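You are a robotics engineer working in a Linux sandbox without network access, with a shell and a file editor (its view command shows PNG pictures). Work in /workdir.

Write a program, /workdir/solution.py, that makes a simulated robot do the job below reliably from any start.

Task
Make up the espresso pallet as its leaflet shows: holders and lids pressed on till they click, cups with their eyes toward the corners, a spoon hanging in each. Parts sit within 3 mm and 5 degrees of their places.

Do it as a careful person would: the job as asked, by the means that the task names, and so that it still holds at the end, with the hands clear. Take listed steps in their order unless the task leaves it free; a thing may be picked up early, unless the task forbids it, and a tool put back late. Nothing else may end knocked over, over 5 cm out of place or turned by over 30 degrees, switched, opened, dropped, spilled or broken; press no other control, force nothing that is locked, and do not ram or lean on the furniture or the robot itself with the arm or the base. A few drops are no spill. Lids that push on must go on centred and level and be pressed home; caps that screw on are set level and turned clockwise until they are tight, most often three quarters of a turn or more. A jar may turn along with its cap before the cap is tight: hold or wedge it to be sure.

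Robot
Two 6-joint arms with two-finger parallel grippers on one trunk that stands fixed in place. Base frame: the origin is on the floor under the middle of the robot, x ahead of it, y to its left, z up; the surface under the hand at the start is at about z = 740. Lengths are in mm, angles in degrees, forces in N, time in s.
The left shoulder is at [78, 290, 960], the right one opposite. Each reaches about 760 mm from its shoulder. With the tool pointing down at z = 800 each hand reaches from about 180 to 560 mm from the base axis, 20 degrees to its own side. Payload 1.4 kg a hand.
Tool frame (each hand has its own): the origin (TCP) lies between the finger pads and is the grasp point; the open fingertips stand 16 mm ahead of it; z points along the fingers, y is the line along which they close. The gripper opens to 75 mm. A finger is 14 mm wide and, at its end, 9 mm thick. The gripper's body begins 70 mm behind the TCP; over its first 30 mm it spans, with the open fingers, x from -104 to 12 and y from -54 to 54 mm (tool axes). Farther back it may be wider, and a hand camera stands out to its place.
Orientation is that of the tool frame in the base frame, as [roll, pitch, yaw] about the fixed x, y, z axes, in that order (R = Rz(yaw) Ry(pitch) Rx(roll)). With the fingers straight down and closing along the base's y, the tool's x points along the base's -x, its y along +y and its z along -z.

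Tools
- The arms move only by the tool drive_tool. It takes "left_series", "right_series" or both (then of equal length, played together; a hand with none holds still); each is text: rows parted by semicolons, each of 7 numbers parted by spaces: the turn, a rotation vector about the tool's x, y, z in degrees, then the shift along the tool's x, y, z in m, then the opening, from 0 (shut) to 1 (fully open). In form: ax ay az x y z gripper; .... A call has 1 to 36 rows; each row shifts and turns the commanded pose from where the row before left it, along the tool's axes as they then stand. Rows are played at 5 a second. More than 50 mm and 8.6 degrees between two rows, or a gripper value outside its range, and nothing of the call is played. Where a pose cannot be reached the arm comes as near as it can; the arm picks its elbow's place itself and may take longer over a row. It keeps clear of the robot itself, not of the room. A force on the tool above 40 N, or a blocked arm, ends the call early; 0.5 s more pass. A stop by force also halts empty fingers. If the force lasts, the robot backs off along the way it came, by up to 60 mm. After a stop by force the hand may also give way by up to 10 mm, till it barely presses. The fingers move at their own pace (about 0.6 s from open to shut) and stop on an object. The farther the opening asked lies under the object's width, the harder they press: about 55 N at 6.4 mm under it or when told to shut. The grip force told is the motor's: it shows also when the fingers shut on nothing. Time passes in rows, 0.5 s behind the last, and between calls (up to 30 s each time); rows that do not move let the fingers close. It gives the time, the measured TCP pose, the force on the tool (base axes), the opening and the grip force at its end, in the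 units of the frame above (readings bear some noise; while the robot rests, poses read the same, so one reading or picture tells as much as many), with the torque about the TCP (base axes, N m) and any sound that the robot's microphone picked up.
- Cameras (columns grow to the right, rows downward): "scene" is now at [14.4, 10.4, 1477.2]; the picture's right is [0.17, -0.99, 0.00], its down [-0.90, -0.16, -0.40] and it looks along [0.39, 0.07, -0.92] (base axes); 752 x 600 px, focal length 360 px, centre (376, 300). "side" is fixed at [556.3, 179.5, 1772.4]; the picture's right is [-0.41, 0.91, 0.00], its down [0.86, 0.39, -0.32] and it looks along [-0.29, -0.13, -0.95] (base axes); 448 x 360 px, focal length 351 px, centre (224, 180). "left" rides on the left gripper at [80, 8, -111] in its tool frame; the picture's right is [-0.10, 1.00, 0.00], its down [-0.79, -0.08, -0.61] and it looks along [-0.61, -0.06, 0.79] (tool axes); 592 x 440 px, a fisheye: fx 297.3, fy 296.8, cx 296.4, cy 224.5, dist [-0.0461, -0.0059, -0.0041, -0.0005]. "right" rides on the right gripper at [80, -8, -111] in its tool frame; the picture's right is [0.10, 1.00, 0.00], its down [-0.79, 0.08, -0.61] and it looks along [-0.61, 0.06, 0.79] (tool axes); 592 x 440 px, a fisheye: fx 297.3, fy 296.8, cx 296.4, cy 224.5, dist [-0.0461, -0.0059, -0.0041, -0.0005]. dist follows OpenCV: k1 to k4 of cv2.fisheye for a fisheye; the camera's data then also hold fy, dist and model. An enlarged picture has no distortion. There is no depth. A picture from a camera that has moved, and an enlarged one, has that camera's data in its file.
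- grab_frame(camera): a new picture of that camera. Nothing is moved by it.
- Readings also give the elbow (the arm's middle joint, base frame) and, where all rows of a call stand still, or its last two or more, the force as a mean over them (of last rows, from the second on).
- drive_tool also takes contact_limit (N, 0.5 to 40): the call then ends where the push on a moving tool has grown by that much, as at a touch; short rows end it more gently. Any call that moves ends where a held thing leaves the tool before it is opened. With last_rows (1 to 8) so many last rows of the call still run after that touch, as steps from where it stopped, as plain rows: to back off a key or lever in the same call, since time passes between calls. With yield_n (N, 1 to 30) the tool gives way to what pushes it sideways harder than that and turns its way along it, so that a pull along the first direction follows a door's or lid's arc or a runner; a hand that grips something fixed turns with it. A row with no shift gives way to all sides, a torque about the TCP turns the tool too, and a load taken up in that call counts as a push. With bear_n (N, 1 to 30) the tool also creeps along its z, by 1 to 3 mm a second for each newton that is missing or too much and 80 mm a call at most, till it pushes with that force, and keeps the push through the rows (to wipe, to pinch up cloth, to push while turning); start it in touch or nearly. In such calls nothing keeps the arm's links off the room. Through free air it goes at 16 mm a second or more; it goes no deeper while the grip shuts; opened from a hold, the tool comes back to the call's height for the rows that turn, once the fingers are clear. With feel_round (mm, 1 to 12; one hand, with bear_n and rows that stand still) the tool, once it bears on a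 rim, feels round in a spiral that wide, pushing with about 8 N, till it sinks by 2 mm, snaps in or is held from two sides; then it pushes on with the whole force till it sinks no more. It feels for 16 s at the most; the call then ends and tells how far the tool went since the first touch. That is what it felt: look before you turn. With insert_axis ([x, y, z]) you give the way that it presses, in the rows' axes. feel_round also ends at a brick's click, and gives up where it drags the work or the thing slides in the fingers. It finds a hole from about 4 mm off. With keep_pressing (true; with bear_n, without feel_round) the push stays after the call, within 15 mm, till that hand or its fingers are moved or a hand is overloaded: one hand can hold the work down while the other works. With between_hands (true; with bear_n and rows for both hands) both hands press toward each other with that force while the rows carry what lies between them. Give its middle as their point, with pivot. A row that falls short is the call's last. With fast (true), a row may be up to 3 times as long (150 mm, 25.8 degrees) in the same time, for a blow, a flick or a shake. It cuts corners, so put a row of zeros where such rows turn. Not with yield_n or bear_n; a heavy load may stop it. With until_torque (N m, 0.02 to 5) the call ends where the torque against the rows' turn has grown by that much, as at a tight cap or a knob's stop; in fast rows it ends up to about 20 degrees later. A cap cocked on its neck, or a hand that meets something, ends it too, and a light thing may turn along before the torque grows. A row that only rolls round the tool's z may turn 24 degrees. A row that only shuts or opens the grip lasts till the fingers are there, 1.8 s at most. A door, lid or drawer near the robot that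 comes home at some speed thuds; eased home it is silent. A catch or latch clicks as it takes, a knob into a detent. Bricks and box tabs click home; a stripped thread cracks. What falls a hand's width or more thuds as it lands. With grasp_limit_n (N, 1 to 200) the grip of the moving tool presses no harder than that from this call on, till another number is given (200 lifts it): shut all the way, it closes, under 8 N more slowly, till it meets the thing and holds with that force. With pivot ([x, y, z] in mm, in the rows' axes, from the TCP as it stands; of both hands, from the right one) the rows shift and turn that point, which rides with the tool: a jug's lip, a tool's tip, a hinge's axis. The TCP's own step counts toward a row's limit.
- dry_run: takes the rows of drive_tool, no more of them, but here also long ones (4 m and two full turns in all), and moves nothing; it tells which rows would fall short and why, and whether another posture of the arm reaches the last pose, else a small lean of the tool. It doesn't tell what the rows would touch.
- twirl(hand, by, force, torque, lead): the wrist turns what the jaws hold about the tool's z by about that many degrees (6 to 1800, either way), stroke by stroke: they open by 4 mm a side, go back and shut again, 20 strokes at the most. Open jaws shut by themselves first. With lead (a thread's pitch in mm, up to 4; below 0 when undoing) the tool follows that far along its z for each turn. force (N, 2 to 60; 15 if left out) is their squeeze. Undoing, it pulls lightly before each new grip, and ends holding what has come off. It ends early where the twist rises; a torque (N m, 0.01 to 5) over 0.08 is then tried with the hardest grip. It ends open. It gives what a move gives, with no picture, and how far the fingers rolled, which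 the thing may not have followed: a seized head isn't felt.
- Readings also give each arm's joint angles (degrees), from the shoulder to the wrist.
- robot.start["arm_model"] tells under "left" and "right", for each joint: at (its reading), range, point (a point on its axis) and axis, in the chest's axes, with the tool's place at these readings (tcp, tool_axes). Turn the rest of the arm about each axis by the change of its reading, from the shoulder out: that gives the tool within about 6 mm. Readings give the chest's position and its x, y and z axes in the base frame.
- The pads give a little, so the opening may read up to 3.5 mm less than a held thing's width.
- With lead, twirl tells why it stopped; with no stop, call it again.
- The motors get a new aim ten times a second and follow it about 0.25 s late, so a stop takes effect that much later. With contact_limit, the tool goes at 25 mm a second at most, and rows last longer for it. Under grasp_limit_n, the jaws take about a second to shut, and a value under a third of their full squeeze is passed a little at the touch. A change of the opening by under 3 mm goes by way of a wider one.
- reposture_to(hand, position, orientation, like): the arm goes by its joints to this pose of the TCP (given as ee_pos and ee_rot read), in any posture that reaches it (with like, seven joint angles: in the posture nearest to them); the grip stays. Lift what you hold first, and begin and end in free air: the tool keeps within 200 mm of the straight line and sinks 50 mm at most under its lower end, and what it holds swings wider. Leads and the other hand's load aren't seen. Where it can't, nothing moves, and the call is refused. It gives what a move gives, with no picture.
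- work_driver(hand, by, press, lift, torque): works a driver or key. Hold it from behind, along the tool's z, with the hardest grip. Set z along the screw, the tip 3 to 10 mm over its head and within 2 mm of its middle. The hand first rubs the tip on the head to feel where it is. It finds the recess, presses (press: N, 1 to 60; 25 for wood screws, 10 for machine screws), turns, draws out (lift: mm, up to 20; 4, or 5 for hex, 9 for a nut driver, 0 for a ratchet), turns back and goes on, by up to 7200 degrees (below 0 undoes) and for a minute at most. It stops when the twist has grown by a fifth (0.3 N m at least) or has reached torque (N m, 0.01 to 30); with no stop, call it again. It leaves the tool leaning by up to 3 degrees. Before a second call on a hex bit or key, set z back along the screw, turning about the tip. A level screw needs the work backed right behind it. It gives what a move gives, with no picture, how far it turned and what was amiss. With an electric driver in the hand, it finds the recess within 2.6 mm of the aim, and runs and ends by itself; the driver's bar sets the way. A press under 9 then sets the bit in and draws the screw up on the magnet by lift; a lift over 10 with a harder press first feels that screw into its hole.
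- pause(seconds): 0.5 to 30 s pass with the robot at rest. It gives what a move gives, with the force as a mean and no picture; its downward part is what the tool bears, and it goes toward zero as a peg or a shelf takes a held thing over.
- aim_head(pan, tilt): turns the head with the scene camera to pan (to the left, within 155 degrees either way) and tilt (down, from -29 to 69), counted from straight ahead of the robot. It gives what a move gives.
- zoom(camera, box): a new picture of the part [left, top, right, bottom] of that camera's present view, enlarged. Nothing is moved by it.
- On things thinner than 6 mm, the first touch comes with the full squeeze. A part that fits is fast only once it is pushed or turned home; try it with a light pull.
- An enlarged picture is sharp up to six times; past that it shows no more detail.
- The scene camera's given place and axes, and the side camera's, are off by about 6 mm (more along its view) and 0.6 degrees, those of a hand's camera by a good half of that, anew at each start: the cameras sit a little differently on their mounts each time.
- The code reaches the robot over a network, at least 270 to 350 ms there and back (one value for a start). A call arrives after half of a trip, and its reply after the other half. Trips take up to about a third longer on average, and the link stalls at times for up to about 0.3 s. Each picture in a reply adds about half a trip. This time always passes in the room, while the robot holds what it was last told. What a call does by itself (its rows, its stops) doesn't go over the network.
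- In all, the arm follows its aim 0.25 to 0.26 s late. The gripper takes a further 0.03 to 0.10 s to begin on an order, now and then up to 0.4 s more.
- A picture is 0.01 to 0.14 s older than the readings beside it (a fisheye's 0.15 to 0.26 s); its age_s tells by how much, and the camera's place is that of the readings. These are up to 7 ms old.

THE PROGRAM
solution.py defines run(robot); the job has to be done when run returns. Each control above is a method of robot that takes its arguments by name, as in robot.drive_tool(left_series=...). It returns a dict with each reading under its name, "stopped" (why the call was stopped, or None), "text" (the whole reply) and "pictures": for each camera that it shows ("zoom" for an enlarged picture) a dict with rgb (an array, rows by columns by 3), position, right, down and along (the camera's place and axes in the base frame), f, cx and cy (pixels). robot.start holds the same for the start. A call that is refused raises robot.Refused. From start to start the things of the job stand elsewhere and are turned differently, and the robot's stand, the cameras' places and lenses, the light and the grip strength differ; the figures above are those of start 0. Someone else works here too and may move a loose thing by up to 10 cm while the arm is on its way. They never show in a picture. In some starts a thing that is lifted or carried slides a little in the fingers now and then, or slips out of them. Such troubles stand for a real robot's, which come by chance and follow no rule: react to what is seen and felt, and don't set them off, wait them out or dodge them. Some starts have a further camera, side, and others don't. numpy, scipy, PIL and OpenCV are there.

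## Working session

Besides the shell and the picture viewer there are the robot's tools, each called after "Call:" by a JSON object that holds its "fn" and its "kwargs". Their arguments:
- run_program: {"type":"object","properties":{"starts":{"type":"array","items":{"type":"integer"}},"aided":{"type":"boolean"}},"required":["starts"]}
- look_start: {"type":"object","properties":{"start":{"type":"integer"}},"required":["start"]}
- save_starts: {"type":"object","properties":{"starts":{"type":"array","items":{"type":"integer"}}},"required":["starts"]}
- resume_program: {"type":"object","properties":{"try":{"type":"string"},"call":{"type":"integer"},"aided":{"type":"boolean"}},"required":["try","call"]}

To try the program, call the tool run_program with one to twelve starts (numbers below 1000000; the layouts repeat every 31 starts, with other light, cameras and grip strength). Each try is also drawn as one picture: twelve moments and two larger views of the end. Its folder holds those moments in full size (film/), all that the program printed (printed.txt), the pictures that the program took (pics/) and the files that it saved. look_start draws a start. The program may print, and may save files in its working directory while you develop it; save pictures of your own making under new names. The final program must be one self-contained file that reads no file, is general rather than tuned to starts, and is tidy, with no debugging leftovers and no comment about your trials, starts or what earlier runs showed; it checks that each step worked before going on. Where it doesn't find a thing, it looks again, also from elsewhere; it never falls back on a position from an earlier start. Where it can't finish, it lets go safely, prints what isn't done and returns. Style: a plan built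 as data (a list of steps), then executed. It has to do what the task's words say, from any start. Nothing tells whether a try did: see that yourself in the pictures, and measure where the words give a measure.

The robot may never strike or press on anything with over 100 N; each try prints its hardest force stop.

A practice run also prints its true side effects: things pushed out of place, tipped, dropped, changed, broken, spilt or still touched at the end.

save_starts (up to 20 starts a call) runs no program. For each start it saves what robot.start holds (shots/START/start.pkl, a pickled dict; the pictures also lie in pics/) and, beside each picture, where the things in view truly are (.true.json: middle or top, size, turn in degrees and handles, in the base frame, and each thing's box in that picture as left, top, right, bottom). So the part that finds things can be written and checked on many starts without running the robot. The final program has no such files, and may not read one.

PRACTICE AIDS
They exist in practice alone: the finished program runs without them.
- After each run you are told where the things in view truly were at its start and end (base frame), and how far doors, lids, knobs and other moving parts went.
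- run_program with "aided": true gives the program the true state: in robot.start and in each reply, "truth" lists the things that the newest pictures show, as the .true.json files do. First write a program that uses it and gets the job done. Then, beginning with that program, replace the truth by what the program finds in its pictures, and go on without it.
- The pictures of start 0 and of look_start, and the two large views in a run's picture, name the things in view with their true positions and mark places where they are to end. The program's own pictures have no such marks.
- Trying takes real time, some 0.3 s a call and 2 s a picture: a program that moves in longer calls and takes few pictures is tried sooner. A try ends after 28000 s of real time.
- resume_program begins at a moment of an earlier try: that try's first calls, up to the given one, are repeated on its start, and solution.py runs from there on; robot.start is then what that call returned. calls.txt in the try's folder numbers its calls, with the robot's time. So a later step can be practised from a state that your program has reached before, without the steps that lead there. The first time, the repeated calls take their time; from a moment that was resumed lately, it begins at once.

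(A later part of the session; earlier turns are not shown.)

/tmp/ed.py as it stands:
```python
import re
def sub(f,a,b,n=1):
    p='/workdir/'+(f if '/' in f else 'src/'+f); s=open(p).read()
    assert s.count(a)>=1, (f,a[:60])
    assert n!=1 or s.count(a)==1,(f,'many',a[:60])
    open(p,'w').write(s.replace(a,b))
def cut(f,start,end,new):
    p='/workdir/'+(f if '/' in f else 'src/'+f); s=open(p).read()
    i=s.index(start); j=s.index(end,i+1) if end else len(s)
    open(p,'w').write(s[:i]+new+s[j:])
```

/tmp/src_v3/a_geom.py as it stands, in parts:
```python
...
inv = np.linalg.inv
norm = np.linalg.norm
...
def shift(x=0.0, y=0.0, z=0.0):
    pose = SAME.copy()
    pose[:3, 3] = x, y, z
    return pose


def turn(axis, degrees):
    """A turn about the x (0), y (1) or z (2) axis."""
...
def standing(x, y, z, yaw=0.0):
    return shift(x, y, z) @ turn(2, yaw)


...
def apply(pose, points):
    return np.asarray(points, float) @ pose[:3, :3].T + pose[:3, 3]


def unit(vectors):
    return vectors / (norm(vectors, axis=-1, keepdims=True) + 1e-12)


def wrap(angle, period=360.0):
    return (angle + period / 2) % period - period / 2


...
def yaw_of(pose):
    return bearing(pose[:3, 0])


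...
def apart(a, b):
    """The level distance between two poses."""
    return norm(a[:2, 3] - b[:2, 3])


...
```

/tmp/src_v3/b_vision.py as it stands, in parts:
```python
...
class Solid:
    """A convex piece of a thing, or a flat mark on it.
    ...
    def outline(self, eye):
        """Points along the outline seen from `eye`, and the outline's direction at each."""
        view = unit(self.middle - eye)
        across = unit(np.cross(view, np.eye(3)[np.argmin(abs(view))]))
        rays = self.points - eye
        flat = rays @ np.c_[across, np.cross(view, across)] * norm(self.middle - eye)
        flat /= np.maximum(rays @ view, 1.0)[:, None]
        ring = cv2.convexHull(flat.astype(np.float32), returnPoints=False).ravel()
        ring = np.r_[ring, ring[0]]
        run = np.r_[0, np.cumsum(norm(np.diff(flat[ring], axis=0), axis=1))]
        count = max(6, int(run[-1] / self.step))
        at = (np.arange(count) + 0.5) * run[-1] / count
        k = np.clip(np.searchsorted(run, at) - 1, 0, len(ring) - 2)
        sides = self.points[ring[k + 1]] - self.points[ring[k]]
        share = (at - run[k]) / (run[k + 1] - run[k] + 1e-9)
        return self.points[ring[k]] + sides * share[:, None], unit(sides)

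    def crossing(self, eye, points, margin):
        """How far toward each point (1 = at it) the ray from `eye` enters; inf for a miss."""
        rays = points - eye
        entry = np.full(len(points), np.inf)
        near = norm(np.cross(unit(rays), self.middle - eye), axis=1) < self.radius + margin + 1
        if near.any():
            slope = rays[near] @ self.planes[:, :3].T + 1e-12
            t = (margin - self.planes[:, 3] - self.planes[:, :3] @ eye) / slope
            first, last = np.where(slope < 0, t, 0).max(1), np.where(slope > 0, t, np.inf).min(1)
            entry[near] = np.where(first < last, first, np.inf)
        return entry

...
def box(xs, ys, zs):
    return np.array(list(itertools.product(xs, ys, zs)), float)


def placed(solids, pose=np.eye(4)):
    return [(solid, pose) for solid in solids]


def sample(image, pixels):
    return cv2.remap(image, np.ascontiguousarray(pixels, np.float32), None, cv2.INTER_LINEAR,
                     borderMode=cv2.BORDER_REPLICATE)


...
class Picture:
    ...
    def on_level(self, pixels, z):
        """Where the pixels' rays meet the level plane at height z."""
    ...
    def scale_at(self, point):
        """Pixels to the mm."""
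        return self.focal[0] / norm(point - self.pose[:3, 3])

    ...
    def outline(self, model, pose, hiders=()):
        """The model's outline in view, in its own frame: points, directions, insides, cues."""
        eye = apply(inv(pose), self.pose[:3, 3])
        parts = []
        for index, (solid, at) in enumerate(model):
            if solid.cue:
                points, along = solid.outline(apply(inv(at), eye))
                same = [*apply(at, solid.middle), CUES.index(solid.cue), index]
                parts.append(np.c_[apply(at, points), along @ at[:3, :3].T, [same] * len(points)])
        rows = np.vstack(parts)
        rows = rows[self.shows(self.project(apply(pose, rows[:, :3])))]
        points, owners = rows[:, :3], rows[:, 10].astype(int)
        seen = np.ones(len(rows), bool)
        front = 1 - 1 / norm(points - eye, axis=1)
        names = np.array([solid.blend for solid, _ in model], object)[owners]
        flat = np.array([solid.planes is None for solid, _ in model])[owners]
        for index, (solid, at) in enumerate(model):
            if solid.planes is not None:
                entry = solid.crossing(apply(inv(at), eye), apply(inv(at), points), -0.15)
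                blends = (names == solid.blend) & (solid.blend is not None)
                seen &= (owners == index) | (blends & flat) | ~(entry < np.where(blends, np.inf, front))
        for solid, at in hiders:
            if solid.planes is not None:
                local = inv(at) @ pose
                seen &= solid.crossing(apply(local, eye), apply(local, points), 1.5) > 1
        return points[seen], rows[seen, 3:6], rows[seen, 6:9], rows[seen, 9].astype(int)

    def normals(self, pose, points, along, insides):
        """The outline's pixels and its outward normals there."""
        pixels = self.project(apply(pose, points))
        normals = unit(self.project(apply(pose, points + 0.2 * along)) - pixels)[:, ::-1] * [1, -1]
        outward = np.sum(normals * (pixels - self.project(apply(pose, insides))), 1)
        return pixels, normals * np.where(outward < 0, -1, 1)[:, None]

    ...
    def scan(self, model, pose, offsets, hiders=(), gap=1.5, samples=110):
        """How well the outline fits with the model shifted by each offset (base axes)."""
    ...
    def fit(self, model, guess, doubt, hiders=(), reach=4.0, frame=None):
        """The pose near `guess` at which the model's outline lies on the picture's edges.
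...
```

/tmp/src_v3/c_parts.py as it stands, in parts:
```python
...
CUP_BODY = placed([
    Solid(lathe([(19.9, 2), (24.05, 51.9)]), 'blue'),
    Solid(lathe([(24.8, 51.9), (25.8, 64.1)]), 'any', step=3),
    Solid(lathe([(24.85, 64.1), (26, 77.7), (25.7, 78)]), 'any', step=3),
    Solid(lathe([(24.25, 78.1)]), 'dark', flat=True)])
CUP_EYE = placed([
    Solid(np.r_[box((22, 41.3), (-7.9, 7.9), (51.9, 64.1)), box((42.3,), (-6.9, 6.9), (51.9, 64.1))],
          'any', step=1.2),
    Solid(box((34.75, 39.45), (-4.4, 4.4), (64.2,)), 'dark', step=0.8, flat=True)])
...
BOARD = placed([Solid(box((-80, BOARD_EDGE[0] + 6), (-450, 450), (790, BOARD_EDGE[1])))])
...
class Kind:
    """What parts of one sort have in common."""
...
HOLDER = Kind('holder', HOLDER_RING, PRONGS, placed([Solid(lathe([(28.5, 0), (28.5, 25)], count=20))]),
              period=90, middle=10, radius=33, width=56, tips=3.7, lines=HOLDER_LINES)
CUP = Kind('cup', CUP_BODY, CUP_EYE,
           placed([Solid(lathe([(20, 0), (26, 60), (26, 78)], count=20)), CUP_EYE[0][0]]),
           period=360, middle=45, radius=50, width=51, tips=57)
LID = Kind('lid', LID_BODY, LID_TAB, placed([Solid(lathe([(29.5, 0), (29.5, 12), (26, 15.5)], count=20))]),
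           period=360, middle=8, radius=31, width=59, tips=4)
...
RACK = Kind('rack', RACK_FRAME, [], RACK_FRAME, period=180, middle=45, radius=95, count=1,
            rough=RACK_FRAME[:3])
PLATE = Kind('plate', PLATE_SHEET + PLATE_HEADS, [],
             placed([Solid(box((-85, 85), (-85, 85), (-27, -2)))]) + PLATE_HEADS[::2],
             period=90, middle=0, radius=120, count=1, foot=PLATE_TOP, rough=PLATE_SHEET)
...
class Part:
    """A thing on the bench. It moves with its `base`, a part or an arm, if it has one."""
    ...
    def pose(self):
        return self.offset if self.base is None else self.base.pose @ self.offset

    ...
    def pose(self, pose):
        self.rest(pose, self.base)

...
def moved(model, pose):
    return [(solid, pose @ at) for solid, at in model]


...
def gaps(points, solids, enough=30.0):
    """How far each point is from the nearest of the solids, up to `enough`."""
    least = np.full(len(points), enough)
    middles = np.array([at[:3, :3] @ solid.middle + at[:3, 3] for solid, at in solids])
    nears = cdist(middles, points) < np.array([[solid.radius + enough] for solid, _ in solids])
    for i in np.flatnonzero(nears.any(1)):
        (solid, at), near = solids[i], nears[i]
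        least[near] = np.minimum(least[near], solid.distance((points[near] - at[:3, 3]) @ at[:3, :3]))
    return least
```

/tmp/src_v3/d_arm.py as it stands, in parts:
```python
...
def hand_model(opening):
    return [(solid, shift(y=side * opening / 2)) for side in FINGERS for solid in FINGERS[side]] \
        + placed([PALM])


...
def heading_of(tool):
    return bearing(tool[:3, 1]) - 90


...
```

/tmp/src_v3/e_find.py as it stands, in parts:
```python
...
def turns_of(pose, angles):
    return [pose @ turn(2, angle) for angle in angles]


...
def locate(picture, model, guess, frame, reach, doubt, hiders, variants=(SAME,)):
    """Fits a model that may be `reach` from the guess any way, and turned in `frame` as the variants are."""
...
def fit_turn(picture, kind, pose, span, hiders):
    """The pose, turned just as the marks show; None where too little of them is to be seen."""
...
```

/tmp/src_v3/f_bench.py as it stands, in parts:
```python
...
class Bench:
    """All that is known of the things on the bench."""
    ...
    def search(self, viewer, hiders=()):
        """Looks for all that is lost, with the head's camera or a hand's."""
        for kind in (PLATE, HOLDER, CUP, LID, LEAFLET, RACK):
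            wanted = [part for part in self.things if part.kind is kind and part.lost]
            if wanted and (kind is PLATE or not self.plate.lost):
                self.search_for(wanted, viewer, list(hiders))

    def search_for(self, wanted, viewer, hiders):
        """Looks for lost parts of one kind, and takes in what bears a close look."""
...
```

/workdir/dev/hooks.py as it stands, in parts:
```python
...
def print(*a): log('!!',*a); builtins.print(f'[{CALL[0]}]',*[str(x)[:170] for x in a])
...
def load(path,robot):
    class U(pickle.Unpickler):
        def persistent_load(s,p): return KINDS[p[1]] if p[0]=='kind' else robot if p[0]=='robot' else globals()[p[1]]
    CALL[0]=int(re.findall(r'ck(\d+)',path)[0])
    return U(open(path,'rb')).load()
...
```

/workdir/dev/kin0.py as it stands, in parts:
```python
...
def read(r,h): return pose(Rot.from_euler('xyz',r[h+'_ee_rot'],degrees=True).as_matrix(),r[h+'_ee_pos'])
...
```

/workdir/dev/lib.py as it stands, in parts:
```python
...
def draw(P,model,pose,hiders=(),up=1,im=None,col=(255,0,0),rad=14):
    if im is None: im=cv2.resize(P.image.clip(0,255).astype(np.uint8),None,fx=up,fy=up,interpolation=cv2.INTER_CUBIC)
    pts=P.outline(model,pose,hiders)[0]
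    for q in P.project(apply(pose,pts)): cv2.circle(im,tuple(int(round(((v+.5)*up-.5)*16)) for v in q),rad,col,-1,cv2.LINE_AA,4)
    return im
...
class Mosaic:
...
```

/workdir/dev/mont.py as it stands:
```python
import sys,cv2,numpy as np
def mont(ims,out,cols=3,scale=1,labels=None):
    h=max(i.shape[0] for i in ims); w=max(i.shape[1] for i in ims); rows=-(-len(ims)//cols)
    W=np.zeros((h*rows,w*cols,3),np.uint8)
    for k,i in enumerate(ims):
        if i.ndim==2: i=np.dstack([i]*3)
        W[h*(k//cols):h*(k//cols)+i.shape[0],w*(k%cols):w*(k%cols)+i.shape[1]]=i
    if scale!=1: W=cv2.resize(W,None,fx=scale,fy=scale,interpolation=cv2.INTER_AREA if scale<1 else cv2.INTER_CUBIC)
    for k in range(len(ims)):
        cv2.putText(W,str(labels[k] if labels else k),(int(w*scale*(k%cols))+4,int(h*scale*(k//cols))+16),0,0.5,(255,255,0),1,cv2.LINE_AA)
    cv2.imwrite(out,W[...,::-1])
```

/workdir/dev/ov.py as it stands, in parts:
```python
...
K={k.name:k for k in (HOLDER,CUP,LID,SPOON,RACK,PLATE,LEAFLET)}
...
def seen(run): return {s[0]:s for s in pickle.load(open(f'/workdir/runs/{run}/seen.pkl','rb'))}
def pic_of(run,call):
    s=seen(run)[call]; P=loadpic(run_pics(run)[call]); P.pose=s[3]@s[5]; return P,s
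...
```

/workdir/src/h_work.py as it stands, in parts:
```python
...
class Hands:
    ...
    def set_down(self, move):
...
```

View /tmp/m.png

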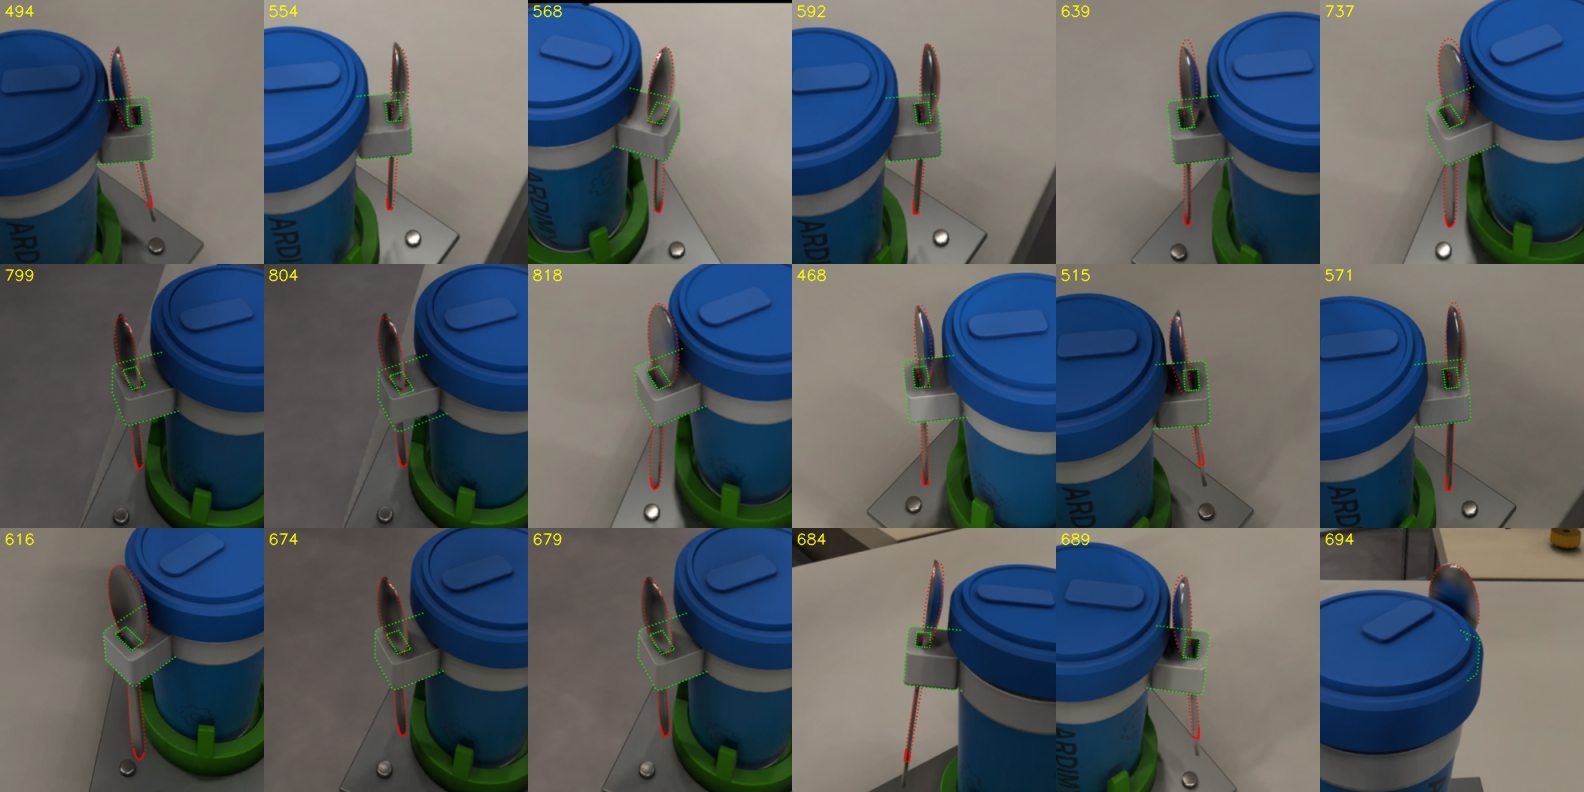

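```bash
cd /workdir && cp -r src /tmp/src_v4 && cat > /tmp/t_sc.py <<'E'
exec(open('/workdir/dev/lib.py').read())
import collections
R=collections.defaultdict(list)
_fs=fit_standing
for n in range(12):
    try: F=Mosaic(n)
    except Exception as e: print(n,e); continue
    L=pickle.load(open(f'/workdir/mosaic/{n}.pkl','rb')); B=Bench(F)
    def fit_standing(picture,kind,model,guess,reach,hiders):
        f=_fs(picture,kind,model,guess,reach,hiders)
        ok=any(nm==kind.name and apart(p,set_down(f.pose,kind.foot,picture.pose[:3,3]))<15 for nm,p in L)
        R[kind.name,ok].append((round(f.score,2),int(f.matched)))
        if kind.count>1 and not ok: f.score=0
        return f
    B.search(B.head)
    for kind in (HOLDER,CUP,LID):
        B.search_for([Part(kind)],B.head,[])
for k in sorted(R): print(k,len(R[k]),sorted(R[k])[:8] if k[1] else sorted(R[k])[::-1][:10])
E
time python3 /tmp/t_sc.py
```

```text
Still running in the background as job /tmp/bash_jobs.1000/9d0fd2b0559f (pid 6041).
```

```bash
cd /workdir && for k in plate rack cup lid holder spoon; do echo "== $k false:"; grep -hE "refit $k False" runs/01[5-8]*/log.txt | awk '{print $NF}' | tr '\n' ' '; echo; done; cat > /tmp/t_yaw.py <<'E'
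exec(open('/workdir/dev/ov.py').read())
TOP=Solid(np.r_[box((26.5,41.3),(-7.9,7.9),(64.15,)),box((42.3,),(-6.9,6.9),(64.15,))],'any',step=1.2,flat=True)
C2=Kind('cup',CUP_BODY,CUP_EYE+placed([TOP]),CUP.bulk,period=360,middle=45,radius=50)
def turn2(P,kind,pose,span,H):
    gap=max(1.5,0.6*P.scale_at(pose[:3,3]))
    c=sorted(turns_of(pose,np.arange(-span,span+1,2.0)),key=lambda p:-P.scan(kind.marks_alone,p,np.zeros((1,3)),H,gap)[0])[:3]
    f=max((P.fit(kind.marks_alone,p,(.4,.4,.01,.01,.01,4),H,1.5,p) for p in c),key=lambda f:f.score)
    if f.score<.55 or f.matched<24 or f.spread[5]>1.6: return None
    return pose@turn(2,yaw_of(inv(pose)@f.pose))
E=[]
for run in ('017_start1','017_start4'):
    for c,s in seen(run).items():
        if s[2]!='cup' or s[7][2,3]<760 or c<380: continue
        tc=[t for t in s[9] if t['name']=='espresso cup' and norm(np.array(t['centre'][:2])-s[7][:2,3])<25]; tp=[t for t in s[9] if 'plate' in t['name']]
        if not tc or not tp: continue
        P,_=pic_of(run,c); cup=s[7]; pl=[p for nm,p in s[8] if nm=='plate'][0]
        H=moved(hand_model(s[4]),s[3])+[q for nm,p in s[8] if nm in('cup','lid','spoon') and not(nm=='cup' and apart(p,cup)<20) for q in moved(K[nm].bulk,p)]+BOARD
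        tr=tc[0]['yaw']-tp[0]['yaw']; e=lambda p:np.nan if p is None else wrap(yaw_of(p)-yaw_of(pl)-tr,90)
        g=cup@turn(2,np.random.uniform(-4,4))
        E.append((c,wrap(heading_of(s[3])-yaw_of(cup)),e(cup),e(fit_turn(P,CUP,g,12,H)),e(fit_turn(P,C2,g,12,H)),e(turn2(P,CUP,g,12,H)),e(turn2(P,C2,g,12,H))))
E=np.array(E); print(len(E)); A=abs(E[:,2:]); print('n',np.isfinite(A).sum(0),'rms',np.sqrt(np.nanmean(A**2,0)),'>2',(A>2).sum(0)); print(E[(A>1.8).any(1)].round(1))
E
python3 /tmp/t_yaw.py
```

```text
== plate false:
0.00/0 0.00/0 0.41/190 0.45/206 0.47/295 0.49/307 0.47/300 
== rack false:
0.46/122 0.42/124 0.44/128 0.33/122 0.46/151 0.48/158 0.41/96 0.39/113 0.40/120 0.32/92 0.46/175 0.41/127 0.44/131 0.43/163 0.46/142 0.48/146 0.48/154 0.41/124 0.43/143 0.47/152 0.47/148 0.40/103 0.45/142 0.43/139 0.40/123 0.39/118 0.46/149 0.40/98 0.42/104 0.28/81 0.46/170 0.43/122 0.46/138 0.48/149 0.46/112 0.45/139 0.44/137 0.45/141 0.42/98 0.44/120 0.42/100 0.46/147 0.43/100 0.44/109 0.46/112 0.43/134 0.47/148 0.44/128 0.48/149 0.40/93 0.46/140 0.44/163 0.48/115 
== cup false:

== lid false:

== holder false:

== spoon false:
0.26/9 0.44/28 0.43/22 0.37/21 
78
n [78 42 44 42 44] rms [1.03 0.63 0.66 0.63 0.66] >2 [3 0 0 0 0]
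[[ 798.  -121.     4.7    nan    nan    nan    nan]
 [ 803.  -121.     4.7    nan    0.1    nan    0.1]
 [ 615.  -120.4   -2.9    0.3    0.3    0.2    0.3]]
```

```bash
cat /tmp/bash_jobs.1000/9d0fd2b0559f/stdout; kill -- -$(cat /tmp/bash_jobs.1000/9d0fd2b0559f/pid); ls /workdir/mosaic; cat /tmp/bash_jobs.1000/9d0fd2b0559f/stderr
```

```text
0.jpg
0.json
0.pkl
0_scene.png
1.jpg
1.json
1.pkl
10.jpg
10.json
10.pkl
10_scene.png
11.jpg
11.json
11.pkl
11_scene.png
1_scene.png
2.jpg
2.json
2.pkl
2_scene.png
3.jpg
3.json
3.pkl
3_scene.png
4.jpg
4.json
4.pkl
4_scene.png
5.jpg
5.json
5.pkl
5_scene.png
6.jpg
6.json
6.pkl
6_scene.png
7.jpg
7.json
7.pkl
7_scene.png
8.jpg
8.json
8.pkl
8_scene.png
9.jpg
9.json
9.pkl
9_scene.png
```

```bash
cd /workdir && sed -i 's/for n in range(12):/for n in map(int,sys.argv[1:]):/' /tmp/t_sc.py && export OMP_NUM_THREADS=1 OPENBLAS_NUM_THREADS=1 && time timeout 200 python3 -m cProfile -s cumtime /tmp/t_sc.py 5 | head -40 | cut -c1-200
```

```text
('cup', False) 16 [(np.float64(0.55), 71), (np.float64(0.41), 82), (np.float64(0.35), 70), (np.float64(0.34), 68), (np.float64(0.32), 64), (np.float64(0.3), 58), (np.float64(0.27), 40), (np.float64(0.
('cup', True) 4 [(np.float64(0.8), 160), (np.float64(0.82), 166), (np.float64(0.84), 170), (np.float64(0.89), 179)]
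('holder', False) 9 [(np.float64(0.17), 15), (np.float64(0.11), 5), (np.float64(0.06), 4), (np.float64(0.06), 4), (np.float64(0.03), 2), (np.float64(0.02), 1), (0.0, 0), (np.float64(0.0), 0), (0.0, 0)
('holder', True) 4 [(np.float64(0.93), 82), (np.float64(0.93), 83), (np.float64(0.94), 82), (np.float64(0.97), 86)]
('leaflet', True) 1 [(np.float64(0.8), 113)]
('lid', False) 8 [(np.float64(0.23), 21), (np.float64(0.22), 22), (np.float64(0.18), 17), (np.float64(0.14), 11), (np.float64(0.13), 9), (np.float64(0.12), 8), (np.float64(0.07), 5), (0.0, 0)]
('lid', True) 4 [(np.float64(1.0), 83), (np.float64(1.0), 90), (np.float64(1.0), 92), (np.float64(1.0), 99)]
('plate', True) 1 [(np.float64(0.95), 264)]
('rack', True) 1 [(np.float64(0.85), 358)]
         32386428 function calls (32362436 primitive calls) in 126.815 seconds

   Ordered by: cumulative time

   ncalls  tottime  percall  cumtime  percall filename:lineno(function)
    524/1    0.020    0.000  126.829  126.829 {built-in method builtins.exec}
        1    0.001    0.001  126.829  126.829 t_sc.py:1(<module>)
        9    0.013    0.001  124.640   13.849 f_bench.py:70(search_for)
     6416    7.432    0.001  111.570    0.017 b_vision.py:216(scan)
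     6763    5.320    0.001   81.882    0.012 b_vision.py:165(outline)
       48    0.001    0.000   76.595    1.596 t_sc.py:9(fit_standing)
       48    0.002    0.000   76.583    1.595 e_find.py:78(fit_standing)
       41    0.003    0.000   65.463    1.597 e_find.py:42(best_turn)
18901/11490    0.033    0.000   65.429    0.006 {built-in method builtins.max}
     4061    0.039    0.000   65.402    0.016 e_find.py:46(<lambda>)
        1    0.005    0.005   54.432   54.432 f_bench.py:63(search)
        9    0.449    0.050   45.017    5.002 e_find.py:58(candidates)
   158245    7.573    0.000   41.428    0.000 b_vision.py:37(crossing)
   192281    7.845    0.000   24.917    0.000 numeric.py:1556(cross)
   610109    4.697    0.000   16.679    0.000 numeric.py:1482(moveaxis)
    17018    3.322    0.000   15.203    0.001 b_vision.py:20(outline)
   243338    5.905    0.000   11.579    0.000 _linalg.py:557(inv)
    38016    5.095    0.000   10.281    0.000 b_vision.py:108(project)
  1220218    6.735    0.000    9.894    0.000 numeric.py:1420(normalize_axis_tuple)
   426707    4.760    0.000    9.623    0.000 _linalg.py:2623(norm)
   450302    8.928    0.000    9.216    0.000 a_geom.py:71(apply)
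       89    0.225    0.003    8.140    0.091 b_vision.py:255(fit)
     8644    1.886    0.000    7.648    0.001 b_vision.py:154(contrast)
   215966    2.416    0.000    7.510    0.000 a_geom.py:75(unit)
   656845    5.850    0.000    5.850    0.000 {method 'reduce' of 'numpy.ufunc' objects}
    22976    0.116    0.000    5.484    0.000 b_vision.py:68(sample)
real	2m7.216s
user	2m5.833s
sys	0m0.736s
```

```bash
cd /workdir && python3 - <<'E'
exec(open('/tmp/ed.py').read())
sub('b_vision.py','''        rays = points - eye
        entry = np.full(len(points), np.inf)
        near = norm(np.cross(unit(rays), self.middle - eye), axis=1) < self.radius + margin + 1
''','''        rays, middle = points - eye, self.middle - eye
        entry = np.full(len(points), np.inf)
        near = middle @ middle - (unit(rays) @ middle) ** 2 < (self.radius + margin + 1) ** 2
''')
sub('b_vision.py','''        across = unit(np.cross(view, np.eye(3)[np.argmin(abs(view))]))
        rays = self.points - eye
        flat = rays @ np.c_[across, np.cross(view, across)] * norm(self.middle - eye)
''','''        rays = self.points - eye
        flat = rays @ square_to(view).T * norm(self.middle - eye)
''')
sub('a_geom.py','''def wrap(angle''','''def square_to(direction):
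    """Two axes at right angles to the direction and to each other."""
    return np.linalg.svd(direction[None])[2][1:]


def wrap(angle''')
sub('b_vision.py','''        for solid, at in hiders:
            if solid.planes is not None:
                local = inv(at) @ pose
''','''        for solid, at in self.in_front(hiders, apply(pose, points)):
            if solid.planes is not None:
                local = inv(at) @ pose
''')
sub('b_vision.py','''    def normals(self, pose''','''    def in_front(self, hiders, points):
        """Those of the hiders that come near a line of sight to the points."""
        if not hiders:
            return []
        middles, radii = balls_round(hiders)
        middles -= self.pose[:3, 3]
        beside = np.sum(middles ** 2, 1) - (unit(points - self.pose[:3, 3]) @ middles.T) ** 2
        return itertools.compress(hiders, (beside < (radii + 3) ** 2).any(0))

    def normals(self, pose''')
sub('b_vision.py','''def sample(image''','''def balls_round(model):
    """The pieces' middles and radii."""
    return (np.array([at[:3, :3] @ solid.middle + at[:3, 3] for solid, at in model]),
            np.array([solid.radius for solid, _ in model]))


def sample(image''')
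sub('c_parts.py','''    middles = np.array([at[:3, :3] @ solid.middle + at[:3, 3] for solid, at in solids])
    nears = cdist(middles, points) < np.array([[solid.radius + enough] for solid, _ in solids])
''','''    middles, radii = balls_round(solids)
    nears = cdist(middles, points) < radii[:, None] + enough
''')
E
cat > /tmp/t_null.py <<'E'
exec(open('/workdir/dev/ov.py').read())
rng=np.random.default_rng(0)
for kind,runs,every in ((PLATE,('017_start1','017_start4'),9),(RACK,('017_start1','018_start0','018_start3','018_start9'),7)):
    T=[];N=[]
    for run in runs:
        for c,s in [(c,s) for c,s in seen(run).items() if s[2]==kind.name][::every]:
            P,_=pic_of(run,c); pose=s[7]
            on=lambda nm,p:(nm=='spoon' and p[2,3]<830) if kind is RACK else (nm!='spoon' and nm!='plate' and abs(apply(inv(pose),p[:3,3])[:2]).max()<70)
            m=kind.body+[q for nm,p in s[8] if on(nm,p) for q in moved(K[nm].body,inv(pose)@p)]
            H=moved(hand_model(s[4]),s[3])+[q for nm,p in s[8] if not on(nm,p) and nm not in(kind.name,) for q in moved(K[nm].bulk,p)]+BOARD
            fr=shift(*P.on_level(P.centre,pose[2,3]+40))
            f=locate(P,m,pose,fr,4,(5,5,5,1.5,1.5,2),H); T.append((round(float(f.score),2),int(f.matched)))
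            a=rng.uniform(0,360); g=standing(0,0,0,a)@shift(rng.uniform(35,100))@turn(2,-a)@pose@turn(2,rng.uniform(-15,15))
            f=locate(P,m,g,fr,14,(5,5,5,1.5,1.5,2),H); N.append((round(float(f.score),2),int(f.matched)))
    print(kind.name,len(T),'true',sorted(T)[:14],'\n  null',sorted(N)[::-1][:14])
E
export OMP_NUM_THREADS=1 OPENBLAS_NUM_THREADS=1; time timeout 400 python3 /tmp/t_null.py
```

```text
plate 18 true [(0.39, 114), (0.66, 154), (0.71, 159), (0.75, 332), (0.79, 341), (0.79, 416), (0.8, 456), (0.81, 376), (0.82, 463), (0.83, 380), (0.84, 356), (0.85, 115), (0.85, 253), (0.88, 505)] 
  null [(0.48, 125), (0.3, 62), (0.27, 86), (0.19, 64), (0.14, 61), (0.13, 35), (0.13, 7), (0.11, 20), (0.11, 4), (0.09, 40), (0.09, 16), (0.08, 52), (0.08, 34), (0.07, 48)]
rack 23 true [(0.32, 89), (0.37, 136), (0.38, 94), (0.4, 98), (0.43, 150), (0.46, 141), (0.46, 158), (0.52, 227), (0.55, 228), (0.56, 200), (0.56, 206), (0.57, 206), (0.57, 228), (0.58, 214)] 
  null [(0.63, 364), (0.44, 99), (0.37, 116), (0.31, 112), (0.27, 98), (0.25, 57), (0.24, 97), (0.21, 85), (0.21, 79), (0.21, 71), (0.18, 46), (0.17, 29), (0.16, 79), (0.16, 74)]
real	0m34.402s
user	0m33.144s
sys	0m0.646s
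```

```bash
cd /workdir && for r in 017_start1 017_start4 018_start0 018_start1 018_start3 018_start9 016_start9 015_start3; do echo $r $(grep -E "refit rack" runs/$r/log.txt | awk '{print $1 $NF}' | head -14 | tr '\n' ' '); done; cat > /tmp/t_rk.py <<'E'
exec(open('/workdir/dev/ov.py').read())
ims=[];names=[]
for run in ('018_start0','018_start3','018_start9'):
    L=[c for c,s in seen(run).items() if s[2]=='rack']
    for c in (L[0],L[8]):
        P,s=pic_of(run,c); H=moved(hand_model(s[4]),s[3]); ims.append(draw(P,RACK.body,s[7],H,rad=20)); names.append(f'{run} {c}')
mont(ims,'/tmp/m.png',3,0.9,names)
E
python3 /tmp/t_rk.py
```

```text
017_start1 [450]0.91/518 [453]0.93/552 [457]0.92/583 [499]0.91/320 [502]0.91/317 [505]0.91/347 [645]0.82/268 [649]0.91/375 [652]0.89/394 [743]0.84/220 [747]0.88/224 [751]0.88/232
017_start4 [421]0.93/477 [424]0.92/535 [428]0.90/551 [472]0.87/420 [475]0.91/480 [479]0.91/501 [522]0.91/316 [526]0.76/273 [530]0.88/332 [623]0.90/281 [627]0.80/247 [631]0.86/276
018_start0 [58]0.80/255 [62]0.76/255 [70]0.77/248 [75]0.65/243 [83]0.79/258 [90]0.68/254 [97]0.73/229 [104]0.67/260 [112]0.68/215 [119]0.58/222 [126]0.60/192 [133]0.61/224 [141]0.61/191 [148]0.61/234
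018_start1 [50]0.86/267 [54]0.86/288 [61]0.87/280 [68]0.84/318 [76]0.28/81
018_start3 [51]0.85/323 [54]0.83/323 [62]0.85/311 [69]0.73/330 [76]0.78/272 [83]0.67/289 [90]0.74/265 [97]0.60/263 [104]0.67/236 [111]0.59/250 [118]0.68/242 [125]0.60/254 [133]0.65/182 [140]0.54/242
018_start9 [50]0.79/243 [53]0.81/264 [60]0.81/252 [67]0.71/269 [74]0.82/257 [81]0.62/231 [88]0.71/247 [93]0.55/202 [100]0.66/208 [107]0.56/210 [114]0.65/209 [121]0.53/192 [137]0.55/173 [144]0.54/200
016_start9
015_start3grep: runs/016_start9/log.txt: No such file or directory
grep: runs/015_start3/log.txt: No such file or directory
```

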